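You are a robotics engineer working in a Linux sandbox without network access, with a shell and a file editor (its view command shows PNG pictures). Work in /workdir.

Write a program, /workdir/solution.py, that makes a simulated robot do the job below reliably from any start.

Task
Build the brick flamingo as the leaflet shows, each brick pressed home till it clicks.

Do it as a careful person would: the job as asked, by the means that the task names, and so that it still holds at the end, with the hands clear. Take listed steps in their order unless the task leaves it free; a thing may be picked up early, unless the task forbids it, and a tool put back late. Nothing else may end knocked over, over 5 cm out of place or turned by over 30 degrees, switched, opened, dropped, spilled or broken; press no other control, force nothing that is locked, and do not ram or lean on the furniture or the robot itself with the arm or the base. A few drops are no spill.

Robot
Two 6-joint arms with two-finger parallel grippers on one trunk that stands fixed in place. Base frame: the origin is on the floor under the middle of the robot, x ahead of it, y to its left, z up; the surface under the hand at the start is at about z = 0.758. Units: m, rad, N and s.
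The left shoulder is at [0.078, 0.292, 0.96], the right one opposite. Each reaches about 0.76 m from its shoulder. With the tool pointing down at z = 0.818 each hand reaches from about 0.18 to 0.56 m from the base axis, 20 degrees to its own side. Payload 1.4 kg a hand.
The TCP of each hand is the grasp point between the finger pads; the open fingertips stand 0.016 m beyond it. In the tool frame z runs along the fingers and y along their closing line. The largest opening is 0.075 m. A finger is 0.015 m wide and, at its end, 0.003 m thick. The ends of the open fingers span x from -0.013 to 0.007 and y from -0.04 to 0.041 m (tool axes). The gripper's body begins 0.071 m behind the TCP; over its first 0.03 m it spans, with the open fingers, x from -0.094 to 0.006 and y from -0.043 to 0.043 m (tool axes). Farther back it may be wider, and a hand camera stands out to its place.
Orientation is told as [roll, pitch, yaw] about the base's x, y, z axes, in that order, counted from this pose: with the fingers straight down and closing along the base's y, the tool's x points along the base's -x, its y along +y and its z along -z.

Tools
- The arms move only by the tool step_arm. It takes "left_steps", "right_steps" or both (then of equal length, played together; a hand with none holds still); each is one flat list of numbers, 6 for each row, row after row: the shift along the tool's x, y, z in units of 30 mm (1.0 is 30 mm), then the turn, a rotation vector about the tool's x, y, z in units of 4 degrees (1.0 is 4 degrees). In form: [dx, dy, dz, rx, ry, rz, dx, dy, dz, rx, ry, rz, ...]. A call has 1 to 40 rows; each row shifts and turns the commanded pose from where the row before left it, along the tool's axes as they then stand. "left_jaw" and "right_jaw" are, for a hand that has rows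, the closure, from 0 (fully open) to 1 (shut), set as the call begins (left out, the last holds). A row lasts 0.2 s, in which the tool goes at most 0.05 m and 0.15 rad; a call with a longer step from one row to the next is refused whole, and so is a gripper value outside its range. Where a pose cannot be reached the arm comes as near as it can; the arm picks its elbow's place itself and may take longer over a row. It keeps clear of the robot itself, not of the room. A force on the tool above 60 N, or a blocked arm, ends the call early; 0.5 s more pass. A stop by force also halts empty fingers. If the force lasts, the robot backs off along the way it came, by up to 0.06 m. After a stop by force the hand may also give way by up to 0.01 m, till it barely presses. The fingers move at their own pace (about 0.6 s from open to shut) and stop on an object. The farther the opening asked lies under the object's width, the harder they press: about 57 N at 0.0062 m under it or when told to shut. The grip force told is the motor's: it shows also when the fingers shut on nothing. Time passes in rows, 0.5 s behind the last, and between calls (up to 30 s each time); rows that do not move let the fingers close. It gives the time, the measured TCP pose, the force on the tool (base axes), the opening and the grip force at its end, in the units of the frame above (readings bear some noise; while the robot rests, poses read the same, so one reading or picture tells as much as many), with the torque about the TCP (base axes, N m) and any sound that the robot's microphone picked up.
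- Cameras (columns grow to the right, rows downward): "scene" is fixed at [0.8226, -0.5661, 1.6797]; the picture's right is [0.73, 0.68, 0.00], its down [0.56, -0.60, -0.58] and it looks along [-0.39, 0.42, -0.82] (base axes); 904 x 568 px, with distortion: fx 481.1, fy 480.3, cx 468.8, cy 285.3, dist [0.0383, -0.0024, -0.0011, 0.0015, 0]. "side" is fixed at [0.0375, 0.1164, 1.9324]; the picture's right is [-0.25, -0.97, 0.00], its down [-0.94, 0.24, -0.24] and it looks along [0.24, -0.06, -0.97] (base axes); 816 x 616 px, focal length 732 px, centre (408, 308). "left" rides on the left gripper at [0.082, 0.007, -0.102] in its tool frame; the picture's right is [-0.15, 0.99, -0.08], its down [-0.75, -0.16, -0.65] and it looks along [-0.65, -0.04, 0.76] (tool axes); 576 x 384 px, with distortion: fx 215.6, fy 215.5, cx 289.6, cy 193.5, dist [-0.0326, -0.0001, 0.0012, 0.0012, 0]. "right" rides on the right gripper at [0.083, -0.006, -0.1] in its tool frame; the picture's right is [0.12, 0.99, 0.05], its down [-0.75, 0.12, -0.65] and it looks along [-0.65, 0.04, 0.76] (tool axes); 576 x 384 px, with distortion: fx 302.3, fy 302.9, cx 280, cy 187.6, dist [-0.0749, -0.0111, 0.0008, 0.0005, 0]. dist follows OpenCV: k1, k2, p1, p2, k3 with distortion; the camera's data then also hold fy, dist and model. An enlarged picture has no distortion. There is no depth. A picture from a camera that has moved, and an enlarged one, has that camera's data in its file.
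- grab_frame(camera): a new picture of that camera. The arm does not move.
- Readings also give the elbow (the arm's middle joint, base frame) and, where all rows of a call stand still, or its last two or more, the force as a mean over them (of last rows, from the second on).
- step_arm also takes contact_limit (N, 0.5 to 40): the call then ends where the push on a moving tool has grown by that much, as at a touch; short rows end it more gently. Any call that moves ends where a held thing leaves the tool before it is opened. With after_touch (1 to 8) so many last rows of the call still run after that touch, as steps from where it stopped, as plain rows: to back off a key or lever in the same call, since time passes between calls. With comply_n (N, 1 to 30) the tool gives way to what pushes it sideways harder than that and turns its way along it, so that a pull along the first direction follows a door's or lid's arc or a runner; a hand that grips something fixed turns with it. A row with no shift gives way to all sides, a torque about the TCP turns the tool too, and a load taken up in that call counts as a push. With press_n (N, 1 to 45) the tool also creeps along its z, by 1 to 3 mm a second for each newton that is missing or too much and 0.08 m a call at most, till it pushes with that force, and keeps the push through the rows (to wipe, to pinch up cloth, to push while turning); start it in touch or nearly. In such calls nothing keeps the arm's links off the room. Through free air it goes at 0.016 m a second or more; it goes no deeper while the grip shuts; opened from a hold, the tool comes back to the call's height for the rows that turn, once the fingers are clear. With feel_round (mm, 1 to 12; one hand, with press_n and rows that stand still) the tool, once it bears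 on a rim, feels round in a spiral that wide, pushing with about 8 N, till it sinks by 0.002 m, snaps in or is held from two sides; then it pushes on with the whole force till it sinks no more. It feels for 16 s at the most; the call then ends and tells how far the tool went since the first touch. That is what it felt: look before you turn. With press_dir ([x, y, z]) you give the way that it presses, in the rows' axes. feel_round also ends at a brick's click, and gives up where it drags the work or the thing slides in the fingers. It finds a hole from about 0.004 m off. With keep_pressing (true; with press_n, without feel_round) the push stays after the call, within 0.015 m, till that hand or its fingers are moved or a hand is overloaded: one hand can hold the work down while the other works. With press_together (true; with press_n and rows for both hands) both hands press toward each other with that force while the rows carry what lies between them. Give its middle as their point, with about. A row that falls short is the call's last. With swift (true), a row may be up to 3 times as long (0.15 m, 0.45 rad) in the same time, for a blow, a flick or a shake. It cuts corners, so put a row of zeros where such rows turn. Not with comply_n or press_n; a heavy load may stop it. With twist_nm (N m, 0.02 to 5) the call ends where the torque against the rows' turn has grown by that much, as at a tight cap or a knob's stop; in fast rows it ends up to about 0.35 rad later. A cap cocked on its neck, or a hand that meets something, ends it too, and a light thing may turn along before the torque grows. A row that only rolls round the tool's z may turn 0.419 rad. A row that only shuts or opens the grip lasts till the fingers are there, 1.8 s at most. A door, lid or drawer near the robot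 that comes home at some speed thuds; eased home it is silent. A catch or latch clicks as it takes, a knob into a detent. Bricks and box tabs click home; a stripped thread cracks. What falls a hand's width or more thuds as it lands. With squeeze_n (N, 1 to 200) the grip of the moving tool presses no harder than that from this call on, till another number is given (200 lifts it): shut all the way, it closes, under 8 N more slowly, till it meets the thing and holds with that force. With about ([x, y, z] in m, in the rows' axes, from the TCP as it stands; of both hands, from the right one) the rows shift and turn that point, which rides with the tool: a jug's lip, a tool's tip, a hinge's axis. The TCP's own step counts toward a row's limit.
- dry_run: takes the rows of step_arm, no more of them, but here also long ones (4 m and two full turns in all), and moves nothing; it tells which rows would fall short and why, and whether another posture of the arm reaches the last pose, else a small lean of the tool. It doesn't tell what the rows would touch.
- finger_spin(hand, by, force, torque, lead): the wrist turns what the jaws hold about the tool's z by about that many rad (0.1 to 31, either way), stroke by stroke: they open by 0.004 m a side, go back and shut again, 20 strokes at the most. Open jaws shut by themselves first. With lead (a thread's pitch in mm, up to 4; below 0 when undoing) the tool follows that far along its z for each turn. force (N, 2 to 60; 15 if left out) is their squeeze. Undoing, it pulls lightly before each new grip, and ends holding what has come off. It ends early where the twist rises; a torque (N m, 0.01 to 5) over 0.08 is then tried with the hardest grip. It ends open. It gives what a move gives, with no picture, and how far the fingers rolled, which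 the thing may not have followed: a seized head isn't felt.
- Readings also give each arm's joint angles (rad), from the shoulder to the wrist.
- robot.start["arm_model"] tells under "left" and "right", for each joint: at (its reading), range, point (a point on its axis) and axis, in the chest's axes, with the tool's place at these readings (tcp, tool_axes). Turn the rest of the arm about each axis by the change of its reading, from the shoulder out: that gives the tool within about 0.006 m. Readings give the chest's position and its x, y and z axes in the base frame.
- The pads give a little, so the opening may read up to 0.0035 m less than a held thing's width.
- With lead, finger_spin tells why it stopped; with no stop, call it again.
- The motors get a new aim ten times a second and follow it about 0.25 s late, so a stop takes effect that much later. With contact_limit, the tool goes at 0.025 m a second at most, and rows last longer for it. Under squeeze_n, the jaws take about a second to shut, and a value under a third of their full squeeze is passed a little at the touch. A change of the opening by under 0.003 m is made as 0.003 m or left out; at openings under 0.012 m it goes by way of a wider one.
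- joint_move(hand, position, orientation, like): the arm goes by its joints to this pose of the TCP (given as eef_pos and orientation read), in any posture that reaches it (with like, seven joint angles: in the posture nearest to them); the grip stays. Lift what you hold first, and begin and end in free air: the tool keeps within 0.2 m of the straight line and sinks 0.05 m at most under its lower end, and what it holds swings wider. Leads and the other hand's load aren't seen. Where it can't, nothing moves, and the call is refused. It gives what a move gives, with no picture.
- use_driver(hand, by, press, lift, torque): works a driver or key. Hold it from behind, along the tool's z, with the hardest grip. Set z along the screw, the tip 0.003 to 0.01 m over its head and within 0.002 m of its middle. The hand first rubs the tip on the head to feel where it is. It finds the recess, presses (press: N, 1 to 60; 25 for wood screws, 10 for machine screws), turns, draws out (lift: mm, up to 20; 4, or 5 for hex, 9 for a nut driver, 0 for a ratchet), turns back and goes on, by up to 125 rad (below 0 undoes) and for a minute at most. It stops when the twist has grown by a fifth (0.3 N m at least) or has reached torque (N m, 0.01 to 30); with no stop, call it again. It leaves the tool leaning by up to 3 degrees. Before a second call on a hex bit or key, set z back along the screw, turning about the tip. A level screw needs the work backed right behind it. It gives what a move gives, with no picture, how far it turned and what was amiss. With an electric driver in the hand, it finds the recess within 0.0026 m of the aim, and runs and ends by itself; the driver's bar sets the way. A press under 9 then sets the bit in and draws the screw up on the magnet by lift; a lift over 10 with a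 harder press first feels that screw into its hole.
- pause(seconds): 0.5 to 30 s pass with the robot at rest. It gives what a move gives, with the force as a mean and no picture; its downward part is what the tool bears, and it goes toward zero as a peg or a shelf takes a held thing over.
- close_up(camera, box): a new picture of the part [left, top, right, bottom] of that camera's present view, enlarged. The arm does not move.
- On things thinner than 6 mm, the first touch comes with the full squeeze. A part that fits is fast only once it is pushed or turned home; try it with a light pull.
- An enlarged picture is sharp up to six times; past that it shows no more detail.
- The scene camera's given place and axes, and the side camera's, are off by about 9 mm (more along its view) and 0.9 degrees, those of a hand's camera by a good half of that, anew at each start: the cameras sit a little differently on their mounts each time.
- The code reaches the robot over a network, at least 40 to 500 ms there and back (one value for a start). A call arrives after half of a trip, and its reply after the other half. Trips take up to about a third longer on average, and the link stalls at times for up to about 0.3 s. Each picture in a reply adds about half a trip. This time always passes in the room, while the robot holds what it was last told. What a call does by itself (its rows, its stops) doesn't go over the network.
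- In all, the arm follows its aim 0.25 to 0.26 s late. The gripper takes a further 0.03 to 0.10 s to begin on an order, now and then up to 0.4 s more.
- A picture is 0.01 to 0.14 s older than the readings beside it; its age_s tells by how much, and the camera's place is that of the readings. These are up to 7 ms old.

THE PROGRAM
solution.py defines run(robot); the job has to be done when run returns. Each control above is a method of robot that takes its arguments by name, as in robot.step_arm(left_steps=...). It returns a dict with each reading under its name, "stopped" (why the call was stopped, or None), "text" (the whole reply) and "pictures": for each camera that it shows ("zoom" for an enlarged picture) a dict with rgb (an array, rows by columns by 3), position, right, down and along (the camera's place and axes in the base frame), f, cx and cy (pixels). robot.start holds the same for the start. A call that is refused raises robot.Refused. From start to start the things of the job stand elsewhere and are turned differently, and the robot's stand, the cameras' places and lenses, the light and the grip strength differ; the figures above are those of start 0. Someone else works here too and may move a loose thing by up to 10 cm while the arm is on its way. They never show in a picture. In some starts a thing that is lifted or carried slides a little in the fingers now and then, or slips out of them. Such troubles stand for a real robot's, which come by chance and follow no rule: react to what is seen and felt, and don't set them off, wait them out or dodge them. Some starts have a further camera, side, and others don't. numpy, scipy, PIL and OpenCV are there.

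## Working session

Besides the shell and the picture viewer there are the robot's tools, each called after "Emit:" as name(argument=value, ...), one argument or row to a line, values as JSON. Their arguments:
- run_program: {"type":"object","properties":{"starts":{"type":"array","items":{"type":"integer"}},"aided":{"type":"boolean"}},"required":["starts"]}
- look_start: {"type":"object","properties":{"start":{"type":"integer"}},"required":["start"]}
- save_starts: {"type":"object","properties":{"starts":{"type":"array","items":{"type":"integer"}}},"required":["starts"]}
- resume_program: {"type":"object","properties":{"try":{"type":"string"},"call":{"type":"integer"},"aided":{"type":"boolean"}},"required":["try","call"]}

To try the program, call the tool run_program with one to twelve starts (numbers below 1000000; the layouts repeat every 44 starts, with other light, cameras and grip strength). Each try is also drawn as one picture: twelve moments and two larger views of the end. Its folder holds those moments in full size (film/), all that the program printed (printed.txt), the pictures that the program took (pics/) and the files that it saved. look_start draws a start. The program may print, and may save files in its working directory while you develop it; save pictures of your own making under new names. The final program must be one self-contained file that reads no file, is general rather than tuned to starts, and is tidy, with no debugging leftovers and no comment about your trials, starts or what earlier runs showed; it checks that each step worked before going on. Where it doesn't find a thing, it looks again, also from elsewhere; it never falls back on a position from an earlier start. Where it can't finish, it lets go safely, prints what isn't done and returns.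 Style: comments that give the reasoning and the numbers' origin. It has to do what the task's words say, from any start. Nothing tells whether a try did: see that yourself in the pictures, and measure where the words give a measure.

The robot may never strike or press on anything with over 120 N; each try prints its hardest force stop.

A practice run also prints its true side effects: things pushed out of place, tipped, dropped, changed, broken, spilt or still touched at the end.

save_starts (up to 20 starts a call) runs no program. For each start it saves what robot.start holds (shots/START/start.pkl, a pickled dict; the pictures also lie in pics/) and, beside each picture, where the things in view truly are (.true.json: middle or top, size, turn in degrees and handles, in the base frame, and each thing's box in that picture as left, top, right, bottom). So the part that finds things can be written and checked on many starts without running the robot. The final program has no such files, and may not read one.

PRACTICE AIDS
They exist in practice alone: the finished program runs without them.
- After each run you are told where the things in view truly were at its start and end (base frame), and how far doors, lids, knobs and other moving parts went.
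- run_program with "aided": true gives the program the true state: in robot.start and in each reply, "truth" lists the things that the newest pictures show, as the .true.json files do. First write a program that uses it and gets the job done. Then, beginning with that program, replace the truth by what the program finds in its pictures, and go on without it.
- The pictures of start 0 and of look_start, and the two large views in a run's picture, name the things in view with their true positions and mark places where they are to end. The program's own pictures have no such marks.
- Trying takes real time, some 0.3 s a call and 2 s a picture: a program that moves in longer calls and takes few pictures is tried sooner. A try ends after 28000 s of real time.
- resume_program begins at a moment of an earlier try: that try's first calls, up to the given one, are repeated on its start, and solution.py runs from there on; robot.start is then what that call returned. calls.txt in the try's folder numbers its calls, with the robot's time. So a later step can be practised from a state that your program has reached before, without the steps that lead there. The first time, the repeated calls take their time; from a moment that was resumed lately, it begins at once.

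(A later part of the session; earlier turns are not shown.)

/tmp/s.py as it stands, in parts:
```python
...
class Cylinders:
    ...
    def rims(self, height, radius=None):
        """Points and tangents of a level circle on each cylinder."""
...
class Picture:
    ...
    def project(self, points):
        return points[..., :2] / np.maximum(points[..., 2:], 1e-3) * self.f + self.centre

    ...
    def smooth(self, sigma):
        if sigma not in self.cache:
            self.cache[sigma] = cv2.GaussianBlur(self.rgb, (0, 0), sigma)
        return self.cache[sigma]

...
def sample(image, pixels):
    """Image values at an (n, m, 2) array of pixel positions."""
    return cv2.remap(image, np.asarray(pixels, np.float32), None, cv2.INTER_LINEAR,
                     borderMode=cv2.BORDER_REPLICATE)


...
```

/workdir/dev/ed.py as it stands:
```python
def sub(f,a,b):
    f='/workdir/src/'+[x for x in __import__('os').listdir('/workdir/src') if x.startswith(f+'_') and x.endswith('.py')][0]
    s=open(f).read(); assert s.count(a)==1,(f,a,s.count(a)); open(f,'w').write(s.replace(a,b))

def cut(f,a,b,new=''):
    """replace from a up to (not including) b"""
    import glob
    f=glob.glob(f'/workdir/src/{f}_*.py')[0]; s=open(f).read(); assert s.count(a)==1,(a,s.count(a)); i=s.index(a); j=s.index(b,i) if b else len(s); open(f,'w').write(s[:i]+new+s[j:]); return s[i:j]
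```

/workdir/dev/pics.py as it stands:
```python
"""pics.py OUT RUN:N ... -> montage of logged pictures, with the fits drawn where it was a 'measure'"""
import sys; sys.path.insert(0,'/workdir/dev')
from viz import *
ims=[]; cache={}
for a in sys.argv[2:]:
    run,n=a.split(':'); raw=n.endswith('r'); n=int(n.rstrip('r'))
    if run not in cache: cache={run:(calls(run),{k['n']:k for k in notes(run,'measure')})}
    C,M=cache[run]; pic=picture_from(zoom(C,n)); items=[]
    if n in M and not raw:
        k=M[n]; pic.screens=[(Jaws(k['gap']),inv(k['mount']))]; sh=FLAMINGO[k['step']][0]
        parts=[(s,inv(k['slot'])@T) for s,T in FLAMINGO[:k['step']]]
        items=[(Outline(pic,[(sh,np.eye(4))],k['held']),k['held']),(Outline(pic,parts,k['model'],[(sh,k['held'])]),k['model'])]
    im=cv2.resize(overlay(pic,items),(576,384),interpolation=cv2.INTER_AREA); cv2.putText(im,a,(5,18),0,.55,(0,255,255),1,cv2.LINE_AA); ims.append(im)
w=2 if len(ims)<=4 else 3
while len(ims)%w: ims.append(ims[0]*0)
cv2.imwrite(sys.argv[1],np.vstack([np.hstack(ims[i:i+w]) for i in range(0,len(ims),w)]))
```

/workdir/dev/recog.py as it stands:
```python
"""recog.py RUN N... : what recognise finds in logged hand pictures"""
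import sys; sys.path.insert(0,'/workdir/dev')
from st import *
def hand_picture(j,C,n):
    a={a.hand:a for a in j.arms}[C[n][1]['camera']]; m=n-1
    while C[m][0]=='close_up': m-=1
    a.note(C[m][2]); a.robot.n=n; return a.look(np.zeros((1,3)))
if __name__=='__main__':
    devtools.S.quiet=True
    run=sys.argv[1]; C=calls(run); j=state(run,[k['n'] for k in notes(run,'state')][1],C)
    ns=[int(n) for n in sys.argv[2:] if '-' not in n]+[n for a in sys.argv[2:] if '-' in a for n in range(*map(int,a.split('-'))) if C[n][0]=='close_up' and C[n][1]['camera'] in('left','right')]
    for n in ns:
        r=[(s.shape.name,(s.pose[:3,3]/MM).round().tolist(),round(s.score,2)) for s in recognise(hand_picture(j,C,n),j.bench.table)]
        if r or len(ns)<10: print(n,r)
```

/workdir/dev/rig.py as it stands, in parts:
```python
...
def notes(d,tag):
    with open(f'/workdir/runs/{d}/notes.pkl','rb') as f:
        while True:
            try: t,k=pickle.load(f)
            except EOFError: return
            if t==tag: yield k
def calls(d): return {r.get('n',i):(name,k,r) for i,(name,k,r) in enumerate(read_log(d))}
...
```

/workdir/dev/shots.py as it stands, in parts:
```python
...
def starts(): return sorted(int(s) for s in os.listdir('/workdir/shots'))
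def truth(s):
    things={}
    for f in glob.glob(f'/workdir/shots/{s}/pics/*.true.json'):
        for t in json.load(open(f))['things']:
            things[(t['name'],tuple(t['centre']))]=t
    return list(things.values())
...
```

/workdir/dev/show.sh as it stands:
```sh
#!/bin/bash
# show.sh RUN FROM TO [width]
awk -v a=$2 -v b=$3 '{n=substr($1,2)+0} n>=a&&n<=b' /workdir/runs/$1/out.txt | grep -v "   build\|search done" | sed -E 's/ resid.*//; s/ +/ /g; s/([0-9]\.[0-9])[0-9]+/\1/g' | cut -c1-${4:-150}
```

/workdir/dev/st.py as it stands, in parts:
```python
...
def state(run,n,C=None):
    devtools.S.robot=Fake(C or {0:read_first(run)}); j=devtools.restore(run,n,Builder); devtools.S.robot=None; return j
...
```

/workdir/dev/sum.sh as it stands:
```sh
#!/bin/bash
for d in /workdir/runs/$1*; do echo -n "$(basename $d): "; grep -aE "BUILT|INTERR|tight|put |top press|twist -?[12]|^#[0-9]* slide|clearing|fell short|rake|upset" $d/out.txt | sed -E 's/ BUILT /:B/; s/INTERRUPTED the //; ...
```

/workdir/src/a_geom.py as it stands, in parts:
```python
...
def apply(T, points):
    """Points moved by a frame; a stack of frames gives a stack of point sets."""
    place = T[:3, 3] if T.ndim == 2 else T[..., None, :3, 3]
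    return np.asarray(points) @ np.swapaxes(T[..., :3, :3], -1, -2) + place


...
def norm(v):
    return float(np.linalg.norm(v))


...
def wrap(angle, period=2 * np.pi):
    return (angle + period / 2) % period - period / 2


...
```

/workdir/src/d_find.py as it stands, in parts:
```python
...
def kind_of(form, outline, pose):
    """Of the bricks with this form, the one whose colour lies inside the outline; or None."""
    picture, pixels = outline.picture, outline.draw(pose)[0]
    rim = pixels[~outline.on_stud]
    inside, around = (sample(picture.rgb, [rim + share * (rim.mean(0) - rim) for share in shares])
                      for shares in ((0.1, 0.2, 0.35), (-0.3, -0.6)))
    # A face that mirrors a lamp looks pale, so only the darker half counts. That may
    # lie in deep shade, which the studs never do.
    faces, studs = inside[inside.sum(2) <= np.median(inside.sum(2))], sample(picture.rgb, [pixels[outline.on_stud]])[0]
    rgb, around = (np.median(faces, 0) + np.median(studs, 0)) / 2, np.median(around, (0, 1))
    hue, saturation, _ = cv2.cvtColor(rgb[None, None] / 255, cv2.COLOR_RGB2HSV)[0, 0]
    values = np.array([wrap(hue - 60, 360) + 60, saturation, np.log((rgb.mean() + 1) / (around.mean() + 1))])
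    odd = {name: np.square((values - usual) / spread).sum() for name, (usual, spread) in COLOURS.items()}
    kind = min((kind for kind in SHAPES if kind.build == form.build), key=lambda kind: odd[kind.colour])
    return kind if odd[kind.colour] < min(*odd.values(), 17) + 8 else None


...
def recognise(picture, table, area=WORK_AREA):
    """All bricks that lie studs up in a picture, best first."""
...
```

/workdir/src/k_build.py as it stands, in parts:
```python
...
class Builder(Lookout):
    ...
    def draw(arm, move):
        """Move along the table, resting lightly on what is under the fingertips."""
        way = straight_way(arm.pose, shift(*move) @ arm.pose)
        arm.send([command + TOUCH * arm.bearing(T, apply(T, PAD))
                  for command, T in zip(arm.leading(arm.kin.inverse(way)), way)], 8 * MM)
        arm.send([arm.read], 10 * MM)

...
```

```bash
cd /workdir && cat > /tmp/clip.py <<'E'
import sys,re,glob; sys.path.insert(0,'/workdir/dev')
from recog import *
import d_find, shots
devtools.S.quiet=True
lay={}
for s in shots.starts(): lay.setdefault(s%44,s)
orig=d_find.kind_of
d_find.kind_of=lambda form,o,p: form
run=sys.argv[1]; C=calls(run); tr=truth(lay[int(run.split('start')[1])%44])
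j=state(run,[k['n'] for k in notes(run,'state')][1],C)
def hsv(rgb): h,s,_=cv2.cvtColor(np.float32(rgb)[None,None]/255,cv2.COLOR_RGB2HSV)[0,0]; return int(wrap(h-60,360)+60),round(float(s),2)
for n in range(int(sys.argv[2]),int(sys.argv[3])):
    if C[n][0]!='close_up' or C[n][1]['camera']!=sys.argv[4]: continue
    pic=hand_picture(j,C,n)
    for s in recognise(pic,j.bench.table):
        c=[(norm((T-s.pose)[:2,3]),sh.name) for sh,T in tr if sh.build==s.shape.build]
        if c and min(c)[0]<.03:
            o=s.fit.outline; px=o.draw(s.fit.pose)[0]; rim=px[~o.on_stud]
            inside=sample(pic.rgb,[rim+t*(rim.mean(0)-rim) for t in (.1,.2,.35)])
            faces, studs = inside[inside.sum(2) <= np.median(inside.sum(2))], sample(pic.rgb, [px[o.on_stud]])[0]
            rgb=(np.median(faces, 0) + np.median(studs, 0)) / 2
            holes=sample(pic.smooth(0.8),[pic.project(apply(s.fit.pose,np.c_[s.shape.studs.centres,np.full(len(s.shape.studs.centres),s.shape.studs.top)]))])[0]
            k=orig(s.shape,o,s.fit.pose)
            print(n,min(c)[1],'->',k and k.colour,round(s.score,2),rgb.round(),hsv(rgb),np.median(holes,0).round(),hsv(np.median(holes,0)))
E
python3 /tmp/clip.py 043_start155 55 513 left
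```

```text
64 orange round brick -> orange 0.51 [251. 187. 104.] (33, 0.59) [237. 161.  81.] (30, 0.66)
105 pink round brick -> None 0.64 [254. 254. 254.] (-51, 0.0) [254. 216. 254.] (-59, 0.15)
107 orange round brick -> None 0.86 [253. 234. 130.] (50, 0.49) [254. 168.  97.] (27, 0.62)
109 green 2x2 plate -> green 0.72 [250. 254.  83.] (61, 0.67) [197. 254.  62.] (77, 0.76)
109 orange round brick -> None 0.81 [253. 224. 114.] (47, 0.55) [254. 158.  77.] (27, 0.7)
111 pink 2x6 brick -> None 0.74 [254. 231. 253.] (-58, 0.09) [253. 178. 243.] (-51, 0.3)
113 pink 2x6 brick -> None 0.74 [254. 230. 253.] (-58, 0.09) [253. 180. 246.] (-54, 0.29)
115 pink 2x6 brick -> None 0.72 [254. 239. 253.] (-58, 0.06) [253. 186. 246.] (-54, 0.26)
117 pink 2x6 brick -> None 0.78 [254. 217. 253.] (-58, 0.14) [248. 157. 222.] (-42, 0.37)
134 pink round brick -> None 0.72 [254. 206. 249.] (-53, 0.19) [228. 132. 188.] (-34, 0.42)
136 pink round brick -> None 0.77 [253. 199. 245.] (-51, 0.22) [218. 126. 179.] (-34, 0.42)
138 orange round brick -> orange 0.85 [254. 216. 135.] (41, 0.47) [249. 149. 117.] (14, 0.53)
140 orange round brick -> orange 0.87 [253. 203. 114.] (38, 0.55) [241. 122.  80.] (15, 0.67)
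158 orange round brick -> orange 0.82 [254. 203. 122.] (37, 0.52) [248. 130.  90.] (15, 0.64)
248 orange round brick -> None 0.85 [254. 225. 124.] (46, 0.51) [254. 161.  92.] (25, 0.64)
250 orange round brick -> orange 0.82 [253. 212. 114.] (42, 0.55) [254. 147.  86.] (21, 0.66)
254 pink round brick -> None 0.66 [254. 253. 254.] (-64, 0.0) [254. 209. 254.] (-59, 0.18)
256 pink round brick -> None 0.84 [254. 221. 253.] (-58, 0.13) [253. 150. 219.] (-40, 0.41)
264 green 2x2 plate -> green 0.76 [252. 255.  87.] (60, 0.66) [204. 254.  59.] (75, 0.77)
264 orange round brick -> None 0.83 [254. 236. 120.] (51, 0.53) [254. 165.  87.] (27, 0.66)
268 pink 2x6 brick -> None 0.89 [254. 215. 252.] (-57, 0.15) [254. 161. 233.] (-46, 0.37)
327 green 2x2 plate -> green 0.7 [252. 254.  92.] (60, 0.64) [189. 249.  70.] (79, 0.72)
327 orange round brick -> None 0.84 [253. 229. 131.] (48, 0.48) [251. 142.  91.] (19, 0.64)
329 pink 2x6 brick -> None 0.86 [254. 251. 254.] (-57, 0.01) [254. 193. 254.] (-59, 0.24)
331 pink 2x6 brick -> None 0.71 [253. 211. 252.] (-58, 0.17) [210. 127. 176.] (-35, 0.4)
333 pink 2x6 brick -> None 0.84 [254. 250. 254.] (-57, 0.01) [254. 193. 254.] (-59, 0.24)
335 pink 2x6 brick -> None 0.78 [253. 196. 248.] (-54, 0.22) [209. 127. 179.] (-37, 0.39)
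352 pink round brick -> None 0.77 [254. 236. 254.] (-58, 0.07) [254. 173. 250.] (-56, 0.32)
354 pink round brick -> pink 0.7 [252. 192. 241.] (-49, 0.24) [164.  89. 127.] (-30, 0.46)
356 green 2x2 plate -> green 0.86 [235. 253.  82.] (66, 0.68) [187. 245.  59.] (78, 0.76)
356 orange round brick -> None 0.88 [253. 220. 111.] (45, 0.56) [254. 149.  74.] (24, 0.71)
374 orange round brick -> orange 0.86 [254. 203. 113.] (38, 0.55) [254. 138.  75.] (21, 0.71)
376 pink round brick -> None 0.73 [253. 218. 251.] (-57, 0.14) [250. 151. 216.] (-39, 0.39)
454 orange round brick -> orange 0.83 [253. 203. 112.] (38, 0.56) [254. 133.  79.] (18, 0.69)
461 pink round brick -> None 0.72 [254. 250. 254.] (-57, 0.01) [254. 170. 242.] (-51, 0.33)
467 orange round brick -> orange 0.83 [253. 217. 123.] (43, 0.51) [254. 157.  92.] (24, 0.64)
469 green 2x2 plate -> green 0.89 [232. 253.  79.] (67, 0.69) [147. 188.  43.] (76, 0.77)
469 orange round brick -> None 0.85 [253. 228. 135.] (46, 0.47) [254. 157. 104.] (21, 0.59)
471 green 2x2 plate -> green 0.75 [252. 254.  88.] (61, 0.66) [196. 253.  62.] (77, 0.76)
471 orange round brick -> None 0.81 [254. 231. 115.] (50, 0.55) [254. 158.  77.] (27, 0.7)
473 pink 2x6 brick -> pink 0.9 [251. 175. 229.] (-42, 0.3) [195. 113. 162.] (-35, 0.42)
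473 pink round brick -> None 0.77 [254. 210. 239.] (-40, 0.17) [253. 165. 238.] (-49, 0.35)
```

```bash
cd /workdir && python3 - <<'E'
import sys; sys.path.insert(0,'dev')
from ed import *
sub('d','''    hue, saturation, _ = cv2.cvtColor(rgb[None, None] / 255, cv2.COLOR_RGB2HSV)[0, 0]
''','''    # Burnt out, orange turns yellow and pink turns white; the studs' hollows keep their tint.
    hollows = picture.project(apply(pose, form.studs.rims(form.studs.top, HOLE_RADIUS / 2)[0]))
    tint = rgb if rgb.max() < 240 else np.quantile(sample(picture.rgb, [hollows])[0], 0.2, 0)
    hue, saturation, _ = cv2.cvtColor(np.float32([[tint]]) / 255, cv2.COLOR_RGB2HSV)[0, 0]
''')
E
python3 /tmp/clip.py 043_start155 55 700 left | awk '{print $1,$2,$3,$4,$5,$6,$7}' | paste -sd'|' | fold -w 220; grep -a "glare" -l runs/04*/out.txt | head
```

```text
64 orange round brick -> orange 0.51|105 pink round brick -> pink 0.64|107 orange round brick -> orange 0.86|109 green 2x2 plate -> green 0.72|109 orange round brick -> orange 0.81|111 pink 2x6 brick -> pink 0.74|113 pin
k 2x6 brick -> pink 0.74|115 pink 2x6 brick -> pink 0.72|117 pink 2x6 brick -> pink 0.78|134 pink round brick -> pink 0.72|136 pink round brick -> pink 0.77|138 orange round brick -> orange 0.85|140 orange round brick ->
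 orange 0.87|158 orange round brick -> orange 0.82|248 orange round brick -> orange 0.85|250 orange round brick -> orange 0.82|254 pink round brick -> None 0.66|256 pink round brick -> pink 0.84|264 green 2x2 plate -> gr
een 0.76|264 orange round brick -> orange 0.83|268 pink 2x6 brick -> pink 0.89|327 green 2x2 plate -> green 0.7|327 orange round brick -> orange 0.84|329 pink 2x6 brick -> pink 0.86|331 pink 2x6 brick -> pink 0.71|333 pi
nk 2x6 brick -> pink 0.84|335 pink 2x6 brick -> pink 0.78|352 pink round brick -> pink 0.77|354 pink round brick -> pink 0.7|356 green 2x2 plate -> green 0.86|356 orange round brick -> orange 0.88|374 orange round brick 
-> orange 0.86|376 pink round brick -> pink 0.73|454 orange round brick -> orange 0.83|461 pink round brick -> pink 0.72|467 orange round brick -> orange 0.83|469 green 2x2 plate -> green 0.89|469 orange round brick -> o
range 0.85|471 green 2x2 plate -> green 0.75|471 orange round brick -> orange 0.81|473 pink 2x6 brick -> pink 0.9|473 pink round brick -> pink 0.77|515 green 2x2 plate -> green 0.62|517 green 2x2 plate -> green 0.66|524 
black slope -> black 0.82 [93.|524 pink round brick -> None 0.54|525 orange round brick -> orange 0.71|530 black slope -> black 0.81 [61.|544 white slope -> white 0.77 [253.|546 orange round brick -> orange 0.7|548 orang
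e round brick -> orange 0.69|575 orange round brick -> orange 0.81|579 orange round brick -> orange 0.78|581 orange round brick -> orange 0.76|591 white 1x2 brick -> white 0.69|597 pink round brick -> pink 0.75|609 orang
e round brick -> orange 0.86|619 orange round brick -> orange 0.74|644 orange round brick -> orange 0.79|667 orange round brick -> orange 0.82
```

```bash
cd /workdir && cat > /tmp/clip2.py <<'E'
import sys,re,glob; sys.path.insert(0,'/workdir/dev')
from recog import *
import d_find, shots
devtools.S.quiet=True
lay={}
for s in shots.starts(): lay.setdefault(s%44,s)
orig=d_find.kind_of
d_find.kind_of=lambda form,o,p: form
def hsv(rgb): h,s,_=cv2.cvtColor(np.float32(rgb)[None,None]/255,cv2.COLOR_RGB2HSV)[0,0]; return int(wrap(h-60,360)+60),round(float(s),2)
tot=bad=clipped=0
for d in sorted(sum((glob.glob(f'/workdir/runs/{a}*') for a in sys.argv[1:]),[])):
  run=d.split('/')[-1]
  if run=='043_start155': continue
  C=calls(run); tr=truth(lay[int(run.split('start')[1])%44]); txt=open(d+'/out.txt',errors='ignore').read()
  n1=[k['n'] for k in notes(run,'state')][1]
  j=state(run,n1,C)
  for n in range(50,n1):
    if C[n][0]!='close_up' or C[n][1]['camera'] not in('left','right'): continue
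    if f'#{n}    new' not in txt: continue
    pic=hand_picture(j,C,n)
    if (pic.rgb.max(2)>240).mean()<.005: continue
    for s in recognise(pic,j.bench.table):
        c=[(norm((T-s.pose)[:2,3]),sh.colour) for sh,T in tr if sh.build==s.shape.build]
        if c and min(c)[0]<.03:
            o=s.fit.outline; px=o.draw(s.fit.pose)[0]; rim=px[~o.on_stud]
            inside=sample(pic.rgb,[rim+t*(rim.mean(0)-rim) for t in (.1,.2,.35)])
            faces, studs = inside[inside.sum(2) <= np.median(inside.sum(2))], sample(pic.rgb, [px[o.on_stud]])[0]
            rgb=(np.median(faces, 0) + np.median(studs, 0)) / 2
            k=orig(s.shape,o,s.fit.pose); tot+=1; clipped+=rgb.max()>=240
            if not k or k.colour!=min(c)[1]: bad+=1; print(run,n,min(c)[1],'->',k and k.colour,round(s.score,2),rgb.round(),hsv(rgb),flush=True)
print(tot,clipped,bad)
E
timeout 560 python3 /tmp/clip2.py 041 042 043
```

```text
Traceback (most recent call last):
  File "/tmp/clip2.py", line 15, in <module>
    n1=[k['n'] for k in notes(run,'state')][1]
       ~~~~~~~~~~~~~~~~~~~~~~~~~~~~~~~~~~~~^^^
IndexError: list index out of range
```

```bash
cd /workdir && dev/sum.sh 043 | cut -c1-900; df -h /workdir | tail -1; du -sh runs
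```

```text
043_start149: 157:B1|187:B2|218:B3|220 orange round brick lies otherwise than was thought|251:B4|280:B5|280 twist 15|292 put|330:B6|363:B7|365 pink 2x4 brick lies otherwise than was thought|394:B8|420:B9|422 red slope lies otherwise than was thought|453:B10|484:B11|517:B12|559:B13|597:B14|643:B15
043_start150: 108 clearing|120 put|127 slide|187:B1|218:B2|222 orange round brick is not between the fingers|226 orange round brick is no longer there|260:B3|262 orange round brick lies otherwise than was thought|264    tight path 33.2|266 orange round brick lies otherwise than was thought|280 put|318:B4|355:B5|410:B6|412 white slope lies otherwise than was thought|418 white slope is not between the fingers|432 put|466:B7|480 put|491 pink 2x4 brick lies otherwise than was thought|548:B8|581:B9|595 put|633:B10|665:B11|676 put|734:B12|781:B13|821:B14|852:B15
043_start153: 146:B1|184:B2|214:B3|228 put|267:B4|296:B5|305 put|347:B6|359 put|415:B7|458:B8|489:B9|489 rake right red slope|502 rake right red slope|527 put|566:B10|577 put|618:B11|650:B12|694:B13|725:B14|733 fingers did not shut on the sides of the pink 2x2 plate|745 fingers did not shut on the sides of the pink 2x2 plate|747 rake right pink 2x2 plate|749 pink 2x2 plate lies otherwise than was thought|751 rake right pink 2x2 plate|767 rake right pink 2x2 plate|823:B15
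043_start155: 544:B1|573:B2|575 orange round brick lies otherwise than was thought|592 left arm stopped: stopped in row 6 (left hand): the held thing left th|1031:B3|1063:B4
043_start157: 150:B1|180:B2|212:B3|244:B4|248 orange round brick lies otherwise than was thought|294:B5|339:B6|381:B7|422:B8|454:B9|458 red slope lies otherwise than was thought|492:B10|522:B11|560:B12|697:B13|725:B14|758:B15|767    top press 26 0|774    top press 26 0|781    top press 26 0|789    top press 26 0|801    top press 38 1|807    top press 38 0|812    top press 38 0|820    top press 38 0
043_start158: 157:B1|190:B2|216:B3|248:B4|281:B5|314:B6|370:B7|384 put|436:B8|469:B9|533:B10|537 pink round brick lies otherwise than was thought|575:B11|579 pink 2x3 brick is no longer there|616:B12|646:B13|676:B14|713:B15|723    top press 26 1|730    top press 26 0|735    top press 26 0|740    top press 26 0
043_start159: 564:B1|597:B2|625:B3|656:B4|684:B5
043_start160: 179:B1|214:B2|216 orange round brick lies otherwise than was thought|247:B3|279:B4|307:B5|319 put|371:B6|402:B7|402 slide|420 pink 2x4 brick lies otherwise than was thought|479:B8|481 pink round brick lies otherwise than was thought|517:B9|559:B10|596:B11|630:B12|675:B13|710:B14|712 pink 2x2 plate lies otherwise than was thought|787:B15
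043_start161: 117 green 2x2 plate is no longer there|157:B1|185:B2|212:B3|216 orange round brick lies otherwise than was thought|232 brick's place is out of reach with this grip|234 put|255 model has moved|274:B4|284 put|320:B5|350:B6|354 white slope is not between the fingers|396:B7|427:B8|456:B9|470 put|509:B10|538:B11|540 pink 2x3 brick lies otherwise than was thought|585:B12|614:B13|643:B14|676:B15|684    top press 26 0|691    top press 26 0|696    top press 26 0|705    top press 26 0
043_start162: 139:B1|172:B2|203:B3|207 orange round brick lies otherwise than was thought|237:B4|272:B5|306:B6|334:B7|345 put|387:B8|389 pink round brick lies otherwise than was thought|424:B9|457:B10|488:B11|520:B12|549:B13|587:B14|620:B15
043_start163: 150:B1|179:B2|207:B3|209 orange round brick lies otherwise than was thought|239:B4|243 orange round brick lies otherwise than was thought|256 put|296:B5|349:B6|380:B7|410:B8|440:B9|440 rake right red slope|456 rake left red slope|476 twist 28|488 put|530:B10|534 pink round brick is no longer there|556 put|595:B11|627:B12|637 put|670:B13|702:B14|716 put|754:B15
043_start164: 110 slide|119 slide|189:B1|221:B2|249:B3|260 put|304:B4|308 orange round brick lies otherwise than was thought|322 put|364:B5|404:B6|436:B7|450 put|503:B8|534:B9|560:B10|574 put|619:B11|630 put|669:B12|717:B13|731 put|771:B14|782 put|824:B15|834    top press 26 0|841    top press 26 0|850    top press 26 0|861    top press 26 0
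/dev/vda        252G   32G   51G  39% /
29G	runs
```

```bash
cd /workdir && ls -la runs/041_start1[34]* | head -20; sed -i 's/^  n1=\[k\(.*\)\]\[1\]$/  n1=[k\1]\n  if len(n1)<2: continue\n  n1=n1[1]/' /tmp/clip2.py; timeout 560 python3 /tmp/clip2.py 041 042 043; dev/show.sh 043_start157 560 672 200 | head -40; grep -a "white 1x2" runs/043_start157/out.txt | head -5 | cut -c1-200
```

```text
runs/041_start134:
total 126536
drwxr-xr-x   4 agent agent     4096 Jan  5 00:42 .
drwxr-xr-x 160 agent agent     4096 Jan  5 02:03 ..
-rw-r--r--   1 agent agent    19984 Jan  1  1970 calls.txt
drwxr-xr-x   2 agent agent     4096 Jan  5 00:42 film
-rw-r--r--   1 agent agent  1891376 Jan  1  1970 film.png
-rw-r--r--   1 agent agent 51699942 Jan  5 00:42 log.pkl
-rw-r--r--   1 agent agent 75849292 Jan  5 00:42 notes.pkl
-rw-r--r--   1 agent agent    40668 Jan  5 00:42 out.txt
drwxr-xr-x   2 agent agent    32768 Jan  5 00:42 pics
-rw-r--r--   1 agent agent        0 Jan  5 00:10 printed.txt
-rw-r--r--   1 agent agent      273 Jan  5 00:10 solution.py

runs/041_start135:
total 128780
drwxr-xr-x   4 agent agent     4096 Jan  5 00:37 .
drwxr-xr-x 160 agent agent     4096 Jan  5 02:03 ..
-rw-r--r--   1 agent agent    15674 Jan  1  1970 calls.txt
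drwxr-xr-x   2 agent agent     4096 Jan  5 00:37 film
303 22 0
#560 left [-0.7 3.2 0.8 -0.3 0.3 0.8]
#560 BUILT 12
#560 -- state, built 12 t 1395 cpu 78.8
#560 plan (1.6)
#560 pick right white 1x2 brick [341 -161 756] lean [10] twist 0 pad [0.0 0.0 14] [0.4 0.4 0.5 -0.9 -0.1 -1.8]
#562 again white 1x2 brick 0.8 True [2.8 -1.5 -1.0] 0.4 () 96.1
#564 down 1.0 [-0.1 0.7 -0.1] [-2.2 -1.4 1.5]
#568 settled [0.4 -0.3 0.7]
#569 gently 31.4 [0.2 -0.0 0.6]
#572 hold 0.9 [-0.4 -0.2 -0.5 -0.7 -0.1 0.3] 30.7
#572 deliver [inf 0.8] inf
#574 attach right white 1x2 brick [0.6 0.6 -0.3 -0.3 0.1 0.7] lean 9.8
#576 hold 0.8 [-0.7 -0.0 0.3 -0.1 0.9 -0.3] 30.7
#577 measure 0.8 0.8 off [2.5 3.6 33 -0.4 1.1 0.9] slip [0.5 -0.3 -0.1] place [-1.5 -3.8 -0.1 -0.3] F 1.2
#579 measure 0.8 0.8 off [-1.3 1.3 13 -0.4 0.7 -0.2] slip [0.0 0.0 -0.0] place [-0.2 -0.1 -0.0 -0.0] F 2
#579 hover 0 miss 3.2 [-2.5 1.9 4.2 0.4 1.6 -0.2]
#581 measure 0.8 0.8 off [0.9 -0.1 6.4 -0.3 -0.5 0.1] slip [-0.0 -0.0 -0.0] place [0.2 -0.0 0.1 -0.0] F 2.3
#581 hover 1 miss 0.5 [0.4 -0.1 4.1 -0.1 -0.3 0.1]
#582 landed
#583 measure 0.8 0.8 off [0.7 -0.0 4.3 -0.0 -0.2 0.1] slip [0.0 0.0 -0.0] place [-0.0 0.1 -0.6 0.0] F -0.5
#584 press 12 
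#585 measure 0.8 0.8 off [0.6 -0.0 4.3 -0.0 -0.2 -0.1] slip [0.0 0.0 -0.0] place [0.1 0.0 0.0 -0.0] F 0
#586 press 26 
#587 measure 0.8 0.8 off [0.6 -0.1 4.3 -0.0 -0.4 -0.4] slip [0.0 0.0 -0.0] place [-0.1 -0.2 0.0 0.1] F 5.2
#589 measure 0.8 0.8 off [1.3 -1.5 30 -1.7 -0.3 -2.6] slip [-0.3 -0.0 0.4] place [0.5 0.7 0.0 0.0] F -2.2
#591 measure 0.8 0.8 off [-0.0 -1.3 8.1 -1.8 0.0 -2.2] slip [0.0 0.0 -0.0] place [-0.5 -0.7 0.2 -0.1] F 2.5
#591 hover 0 miss 1.7 [-0.6 -1.2 4.1 -1.5 0.4 -2.3]
#593 measure 0.8 0.8 off [1.1 -1.0 6.7 -0.7 -0.2 -0.5] slip [0.0 0.0 -0.0] place [-0.0 0.3 -0.1 -0.0] F 1.3
#593 hover 1 miss 1.6 [0.7 -0.9 4.1 -0.5 -0.0 -0.5]
#595 measure 0.8 0.8 off [0.1 0.7 4.5 -0.2 -0.2 -0.1] slip [-0.0 -0.0 -0.0] place [0.0 -0.2 0.3 -0.0] F 2.6
#595 hover 2 miss 0.7 [0.0 0.5 4.2 -0.2 -0.2 -0.1]
#596 landed
#597 measure 0.8 0.8 off [0.1 0.7 4.6 -0.1 -0.1 -0.1] slip [-0.0 -0.0 -0.0] place [0.0 0.1 -0.5 0.0] F 2.4
#598 press 12 
#599 measure 0.8 0.8 off [0.1 0.6 4.5 -0.3 -0.3 -0.2] slip [0.0 0.0 -0.0] place [0.0 0.0 0.3 0.0] F 2.7
#600 press 26 
#601 measure 0.8 0.8 off [0.1 0.5 4.6 -0.4 -0.2 -0.4] slip [-0.0 -0.0 -0.0] place [-0.2 -0.1 -0.1 0.1] F 0.3
#603 measure 0.8 0.8 off [2.2 -0.4 30 0.2 -1.2 1.4] slip [0.7 -0.6 -0.7] place [0.4 0.5 0.2 0.0] F -0.7
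#605 measure 0.9 0.8 off [1.0 0.8 7.0 0.8 -0.9 1.7] slip [0.0 0.0 -0.0] place [-0.2 -0.4 -0.0 -0.1] F 1.9
#605 hover 0 miss 2.2 [0.8 0.8 4.2 1.0 -0.7 1.6]
#95    new white 1x2 brick [341 -161 756] -82.3 0
#560 pick right white 1x2 brick [341 -161 756] lean [10] twist 0 pad [0.00 0.00 14] [0.42 0.45 0.57 -0.97 -0.17 -1.86]
#562    again white 1x2 brick 0.825 True [2.88 -1.54 -1.08] 0.453 () 96.1
#574 attach right white 1x2 brick [0.65 0.66 -0.39 -0.38 0.13 0.74] lean 9.89
```

```bash
cd /workdir && dev/show.sh 043_start157 605 700 120 | grep -v hover | cut -c1-80; cat src/j_join.py
```

```text
#605 measure 0.9 0.8 off [1.0 0.8 7.0 0.8 -0.9 1.7] slip [0.0 0.0 -0.0] place [-
#607 measure 0.8 0.8 off [-0.4 -0.8 7.8 -0.2 -0.7 0.4] slip [-0.0 -0.0 -0.0] pla
#608 landed
#609 measure 0.8 0.8 off [-0.8 -0.5 3.7 0.2 -0.2 0.4] slip [0.0 0.0 0.0] place [
#610 press 12 
#611 measure 0.8 0.8 off [-0.7 -0.5 3.6 0.0 -0.4 0.2] slip [-0.0 -0.0 0.0] place
#612 press 26 
#613 measure 0.8 0.8 off [-0.7 -0.6 3.7 0.2 -0.2 0.1] slip [0.0 0.0 -0.0] place 
#614 press 40 
#615 measure 0.8 0.8 off [-0.8 -0.6 3.6 0.0 -0.3 0.1] slip [-0.0 -0.0 -0.0] plac
#616 press 40 
#617 measure 0.8 0.8 off [-0.8 -0.8 3.6 0.0 -0.2 0.1] slip [0.0 0.0 -0.0] place 
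#618 press 40 
#619 measure 0.8 0.8 off [-0.8 -0.9 3.6 -0.0 -0.3 0.0] slip [0.0 0.0 -0.0] place
#620 press 47 
#621 measure 0.8 0.8 off [-0.7 -0.9 3.5 0.0 -0.1 0.0] slip [0.0 0.0 -0.0] place 
#623 measure 0.8 0.8 off [1.5 -3.1 30 -0.8 -1.0 -0.9] slip [0.2 -0.2 -0.3] place
#625 measure 0.9 0.8 off [0.2 0.3 7.3 -0.5 -0.9 -0.4] slip [0.0 0.0 0.0] place [
#627 measure 0.9 0.8 off [1.5 -0.3 6.6 -0.3 -0.5 -0.0] slip [-0.0 -0.0 0.0] plac
#629 measure 0.8 0.8 off [-0.8 -0.4 7.5 -0.4 -0.4 -0.1] slip [-0.0 -0.0 0.0] pla
#631 measure 0.9 0.8 off [1.0 -0.8 7.3 -0.4 -0.4 0.1] slip [-0.0 -0.0 0.0] place
#633 measure 0.9 0.8 off [0.7 0.7 8.3 -0.4 -0.4 0.0] slip [0.0 0.0 0.0] place [0
#635 measure 0.9 0.8 off [-0.0 -1.1 8.5 -0.3 -0.1 0.0] slip [0.0 0.0 0.0] place 
#636 landed
#637 measure 0.9 0.8 off [-1.0 -0.1 3.5 0.0 0.2 -0.0] slip [-0.0 -0.0 0.0] place
#638 press 12 
#639 measure 0.9 0.8 off [-0.9 -0.1 3.5 -0.1 0.1 -0.2] slip [0.0 0.0 0.0] place 
#640 press 26 
#641 measure 0.9 0.8 off [-0.9 -0.2 3.5 -0.1 0.1 -0.2] slip [0.0 0.0 0.0] place 
#643 measure 0.8 0.8 off [-0.5 -1.3 30 -0.0 -0.0 -0.3] slip [-0.7 0.6 0.2] place
#645 measure 0.8 0.8 off [-1.0 -0.6 7.9 0.3 0.0 -0.0] slip [0.0 0.0 -0.0] place 
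#647 measure 0.8 0.8 off [0.4 0.7 5.0 -0.0 -0.2 0.1] slip [0.0 0.0 -0.0] place [
#649 measure 0.8 0.8 off [2.1 0.5 10 -0.6 -0.6 0.0] slip [0.0 0.0 -0.0] place [0
#651 measure 0.8 0.8 off [-0.6 -1.7 6.5 -0.0 -0.0 -0.0] slip [-0.0 -0.0 -0.0] pl
#653 measure 0.8 0.8 off [1.1 -0.2 7.6 -0.5 -0.5 0.2] slip [-0.0 -0.0 -0.0] plac
#654 landed
#655 measure 0.8 0.8 off [1.0 -0.2 4.2 -0.2 -0.2 0.2] slip [0.0 0.0 -0.0] place 
#656 press 12 
#657 measure 0.8 0.8 off [1.0 -0.3 4.2 -0.4 -0.3 -0.2] slip [0.0 0.0 -0.0] place
#658 press 26 
#659 measure 0.8 0.8 off [1.0 -0.4 4.1 -0.4 -0.5 -0.2] slip [0.0 0.0 -0.0] place
#660 press 40 
#661 measure 0.9 0.8 off [0.9 -0.3 4.2 -0.4 -0.5 -0.4] slip [-0.0 -0.0 -0.0] pla
#662 press 40 
#663 measure 0.8 0.8 off [0.9 -0.3 4.2 -0.4 -0.5 -0.3] slip [0.0 0.0 -0.0] place
#664 press 40 
#665 measure 0.8 0.8 off [0.9 -0.4 4.1 -0.4 -0.6 -0.4] slip [0.0 0.0 -0.0] place
#667 measure 0.8 0.8 off [2.1 -1.2 32 -1.2 -1.6 -0.1] slip [0.6 -0.4 -0.4] place
#669 measure 0.8 0.8 off [1.6 0.7 6.6 -0.5 -0.9 0.3] slip [0.0 0.0 0.0] place [-
#671 measure 0.8 0.8 off [1.4 -1.6 9.0 -0.6 -0.8 0.0] slip [-0.0 -0.0 0.0] place
#673 measure 0.8 0.8 off [-0.2 0.0 7.4 -0.3 -0.2 0.2] slip [-0.0 -0.0 0.0] place
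#674 landed
#675 measure 0.8 0.8 off [-0.6 0.3 3.6 -0.0 0.0 0.1] slip [0.0 0.0 0.0] place [-
#676 press 12 
#677 measure 0.9 0.8 off [-0.6 0.3 3.5 -0.3 -0.2 -0.1] slip [-0.0 -0.0 0.0] plac
#678 press 26 
#679 measure 0.9 0.8 off [-0.6 0.2 3.5 -0.2 -0.0 -0.2] slip [0.0 0.0 0.0] place 
#681 measure 0.8 0.8 off [-2.2 -0.4 33 -1.7 0.9 -2.2] slip [-1.8 1.1 1.5] place 
#683 measure 0.9 0.8 off [-0.4 0.0 8.5 -0.0 0.2 0.0] slip [1.9 -1.3 -1.2] place 
#685 measure 0.9 0.8 off [0.3 -0.1 6.1 -0.5 -0.4 0.1] slip [0.0 0.0 0.0] place [
#686 landed
#687 measure 0.9 0.8 off [-0.0 0.2 3.1 -0.2 -0.1 0.1] slip [-0.0 -0.0 -0.0] plac
#688 press 12 
#689 measure 0.9 0.8 off [-0.0 0.2 3.1 -0.3 -0.4 -0.1] slip [0.0 -0.0 -0.0] plac
#690 press 26 
#691 measure 0.9 0.8 off [-0.0 0.2 3.1 -0.1 -0.4 -0.2] slip [0.0 0.0 -0.0] place
#692 press 40 click
#693 measure 0.7 0.8 off [0.6 -0.2 -0.7 -0.4 -0.1 -0.3] slip [0.0 0.0 0.0] place
#697 left [-0.4 -0.4 -0.0 -0.6 0.3 0.6]
#697 BUILT 13
#697 -- state, built 13 t 1940 cpu 99.5
#697 plan (1.7)
#697 pick right black slope [498 -123 754] lean [10] twist 0 pad [-3.0 0.0 14] [
#699 again black slope 0.6 True [1.1 -0.8 1.9] 0.4 () 114
from i_look import *


# ----------------------------------------------------------------------------
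# Setting a held brick on its studs and pressing it home
# ----------------------------------------------------------------------------

CATCH = 0.8 * MM          # the studs' bevels draw in a brick that is no farther off ...
CAUGHT = 3.6 * MM         # ... and it then sinks below this height over its place
TOUCH = 3.0               # N; enough to rest on something
SWING, SHOULDER = np.eye(6)[:2]
# A swing of each joint (rad) that is sure to make it slide both ways; it raises the hand.
WIND_UP = np.array([18, -20, -65, 45, 36, 36]) * 1e-3
# Pushes (N), each with its place (mm) along the brick: a tight one is rocked
# home. Push fits take up to 38 N, and the robot stops by itself at 60.
PUSHES = (12, 0), (26, 0), (40, 0), (40, -5), (40, 5), (47, 0)


def off_by(shape, T):
    """How far the worst corner of a brick is beside its place."""
    return np.linalg.norm((apply(T, shape.sole) - shape.sole)[:, :2], axis=1).max()


def push_point(step, aside):
    """Where to push on this step's brick, on the plate. Beyond the legs it would pry the tower off."""
    point = seat_of(step) + aside * MM * EX
    if point[2] > BRICK_HEIGHT:
        point[0] = np.clip(point[0], -2 * PITCH + 3 * MM, 3 * PITCH - 3 * MM)
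    return point


class Joining:
    """The loose plate slides more easily than a brick on its studs, so a miss
    can't be rubbed out. It is measured and mended in the air."""

    def __init__(self, bench, arm, slot):
        self.bench, self.arm, self.slot, self.shape = bench, arm, slot, arm.held.shape
        self.clicks = arm.clicks
        self.off = shift(z=LIFT)             # the brick's frame in that of its place
        self.bias = np.zeros(3)              # what the pictures are found to add to that
        self.level = bench.plate[2, 3]
        # A neighbour in the same layer is passed at a distance.
        last, beside = bench.built[-1][0], (slot - bench.built[-1][1])[:3, 3]
        touching = abs(beside[0]) < self.shape.half[0] + last.half[0] + 2 * MM and abs(beside[2]) < MM
        self.away = 10 * MM * np.sign(beside[0]) * touching * EX

    @property
    def home(self):
        return self.sunk and self.arm.clicks > self.clicks

    @property
    def sunk(self):
        return self.caught and self.off[2, 3] < STUD_HEIGHT / 2

    @property
    def caught(self):
        return self.off[2, 3] < CAUGHT and off_by(self.shape, self.off) < 3 * CATCH

    def tool_for(self, share, height):
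        """The tool pose that holds the brick over its place, with a share of the distance to a neighbour."""
        T = self.bench.plate @ shift(*share * self.away) @ self.slot @ inv(self.arm.held.pose)
        if self.arm.ease(shift(z=HOVER) @ T) < 0:
            raise Interrupted("the brick's place is out of reach with this grip")
        return self.arm.above(T, height)

    def measure(self):
        """Take the brick and its place from one picture, so that the errors of
        the arm and of the camera's mount drop out."""
        bench, arm, shape = self.bench, self.arm, self.shape
        place, brick = bench.plate @ self.slot, arm.pose @ arm.held.pose
        # The plate at the tower's foot fixes the tower's distance best.
        picture = arm.look(np.vstack([around(shape, brick, 4 * MM), ball(place[:3, 3], 35 * MM),
                                      ball(np.r_[place[:2, 3], self.level], 48 * MM)]), 1.0)
        parts = [(part, inv(self.slot) @ T) for part, T in bench.built]
        beside = [(part, inv(picture.camera) @ place @ T) for part, T in parts if T[2, 3] > -MM]
        held = locate(picture, [(shape, np.eye(4))], brick, 2 * MM, beside)
        # A brick that has caught may have lifted the model along, or set it down again.
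        guesses = place, brick @ inv(self.off), shift(z=self.level - bench.plate[2, 3]) @ place
        model = best_fit((find(picture, parts, guess, radius, [(shape, held.pose)]) for radius in (6 * MM, 13 * MM)
                          for guess in guesses for find in (locate_level, locate)), 0.7)
        if (inv(model.pose) @ held.pose)[2, 3] < BRICK_HEIGHT:
            # Its lower rim is now hidden, or merges with the brick under it, and would
            # mislead; so its distance and turn are kept as they were seen in free air.
            sight = np.r_[unit(inv(held.pose)[:3, 3]), 0, 0, 0] / (0.02 * MM)
            steady = locate(picture, [(shape, np.eye(4))], brick, 2 * MM, beside,
                            belief(2 * MM, 0.05 * DEG) + np.outer(sight, sight))
            held = steady if steady.score > held.score - 0.15 else held
        keep("measure", n=arm.robot.n, step=len(bench.built), slot=self.slot, held=held.pose, model=model.pose, mount=arm.mount, gap=arm.gap, camera=picture.camera)  # DEV
        trace("   measure", held.score, model.score, "off", mmdeg(inv(model.pose) @ held.pose), "slip", mmdeg(inv(arm.held.pose) @ arm.mount @ held.pose)[[0, 2, 4]], "place", mmdeg(inv(place) @ picture.camera @ model.pose)[[0, 1, 2, 5]], "F", arm.force[2])  # DEV
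        if min(held.score, model.score) < 0.4:
            raise Interrupted("the brick or the model is not where it was")
        arm.held.pose, self.off = arm.mount @ held.pose, shift(*-self.bias) @ inv(model.pose) @ held.pose
        bench.plate = upright(picture.camera @ model.pose) @ inv(self.slot)
        if self.off[2, 3] > 0.65 * STUD_HEIGHT:
            self.clicks = arm.clicks         # any click so far came from another joint

    def way_up(self):
        """Commands that lift the brick off; the shoulder goes first, so that it doesn't rub."""
        arm = self.arm
        low, top = arm.kin.inverse(np.array([self.tool_for(0, HOVER), self.tool_for(1, LIFT)]))
        return arm.leading(arm.joints - 0.008 * SHOULDER + np.outer([0, 0.15, 1], top - low))

    def line_up(self, command, aim):
        """Hover where the shoulder alone can lower the brick to the aim, as friction
        then keeps the other joints still, and lower it. Gives the command for that
        hover, and how far the brick landed from where it was expected.

        A small correction would be swallowed by friction or end in a jerk. So each
        one repeats the whole approach, on which the joints lag as they did before.
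        """
        arm = self.arm
        low, side, top = arm.kin.inverse(np.array([self.tool_for(0, HOVER), self.tool_for(1, HOVER + 8 * MM),
                                                   self.tool_for(1, LIFT)]))
        approach = np.array([top + WIND_UP, top, side, low]) - low
        # Far out, the shoulder would rise on a straight way down and then lag on the wrong side.
        approach[:, 1] = np.minimum(approach[:, 1], [-0.06, -0.035, -0.012, 0])
        for attempt in range(14):
            arm.send(np.vstack([self.way_up() if attempt else arm.sent, command + approach]), 7 * MM)
            self.measure()
            if self.caught:
                return command, 0
            place = arm.pose @ arm.held.pose @ inv(self.off) @ shift(*aim)
            turns = np.linspace(-0.01, 0.06, 141)
            # The swing joint creeps on a little the way it came.
            postures = arm.joints - 0.0007 * SWING + np.outer(turns, SHOULDER)
            lowered = inv(place) @ arm.kin.forward(postures) @ arm.held.pose
            touch = np.abs(lowered[:, 2, 3] - STUD_HEIGHT).argmin()
            miss = off_by(self.shape, lowered[touch])
            trace("   hover", attempt, "miss", miss / MM, mmdeg(shift(*aim) @ lowered[touch]), "resid", (arm.read - command) * 1000)  # DEV
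            if miss < CATCH * (0.9 + 0.08 * attempt) and tilt_of(lowered[touch]) < (1 + 0.1 * attempt) * DEG:
                arm.send([command + (turns[touch] + TOUCH * arm.bearing(arm.pose, place[:3, 3])) * SHOULDER], 3 * MM)
                trace("   landed")  # DEV
                self.measure()
                return command, ((self.off - lowered[touch])[:3, 3] - aim) * [1, 1, 0]
            if attempt > 2 and miss > 8 * MM:
                break
            change = arm.kin.inverse(place @ shift(z=STUD_HEIGHT) @ inv(arm.held.pose)) - arm.joints
            rise = (HOVER - STUD_HEIGHT) * (2 if self.off[2, 3] < STUD_HEIGHT + 0.5 * MM else 1)    # more if it rests
            change += 0.0007 * SWING - SHOULDER * rise / norm((place[:3, 3] - arm.kin.base)[:2])
            command = command + change * (1 if miss > 2.5 * MM else 0.7)
        raise Interrupted(f"the {self.shape.name} could not be lined up with its studs")

    def unloaded(self):
        """The command that leaves no load on the hand once the brick is home and the model on the table."""
        arm = self.arm
        drop = (arm.pose @ arm.held.pose)[2, 3] - self.bias[2] - self.slot[2, 3] - self.level
        lead = (arm.sent - arm.read).clip(-FRICTION, FRICTION)
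        return arm.kin.inverse(shift(z=-drop) @ arm.pose) - arm.offsets + lead

    def press(self, trial=30):
        """Push ever harder till the brick clicks; past the trial force only once it is on its studs."""
        arm, bench, rest = self.arm, self.bench, self.unloaded()
        for force, aside in PUSHES:
            if self.home or not self.caught and (force > trial or off_by(self.shape, self.off) > 2 * CATCH):
                break
            arm.push(rest, force, apply(bench.plate, push_point(len(bench.built), aside)))
            trace("   press", force, "click" * (arm.clicks > self.clicks))  # DEV
            self.measure()
        return rest

    def run(self):
        """Gives the command that leaves the hand at the seated brick without a load."""
        arm = self.arm
        self.measure()
        self.level = self.bench.plate[2, 3]
        command = arm.kin.inverse(self.tool_for(0.3, HOVER + 5 * MM)) - arm.offsets - np.sign(WIND_UP) * FRICTION
        # The pictures may err by some tenths of a millimetre; each miss tells where not to aim.
        aims = lattice(*[np.linspace(-2, 2, 21) * MM] * 2, [0])
        chance, drift = bell(aims, CATCH), 0
        for landing in range(8):
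            command, slid = self.line_up(command, aims[chance.argmax()] - drift)
            drift = (drift + slid) / 2
            # A brick that sits true and still stays up, time and again, is a tight one.
            rest = self.press(42 if landing > 1 and off_by(self.shape, self.off) < CATCH else 30)
            if self.sunk:
                keep("home", n=arm.robot.n, clicked=self.home)  # DEV
                return rest
            # On top of the studs the brick's true height is known; pictures err along the line of sight.
            excess, sight = self.off[2, 3] - STUD_HEIGHT, unit((inv(arm.held.pose) @ arm.mount)[:3, 3])
            error = sight * excess * sight[2] / (sight[2] ** 2 + 0.2) * (abs(excess) < 1.6 * MM)
            chance *= 1 - 0.8 * bell(aims - (self.off[:3, 3] - error) * [1, 1, 0], CATCH)
            arm.send(self.way_up(), 7 * MM)
            self.measure()
            if self.caught:                  # so fast that the model came along
                return self.press()
            self.bias += error
        raise Interrupted(f"the {self.shape.name} did not go onto its studs")
```

```bash
cd /workdir && python3 dev/pics.py /tmp/a.png 043_start157:583 043_start157:583r 043_start157:597 043_start157:597r
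```

```text
(no output)
```

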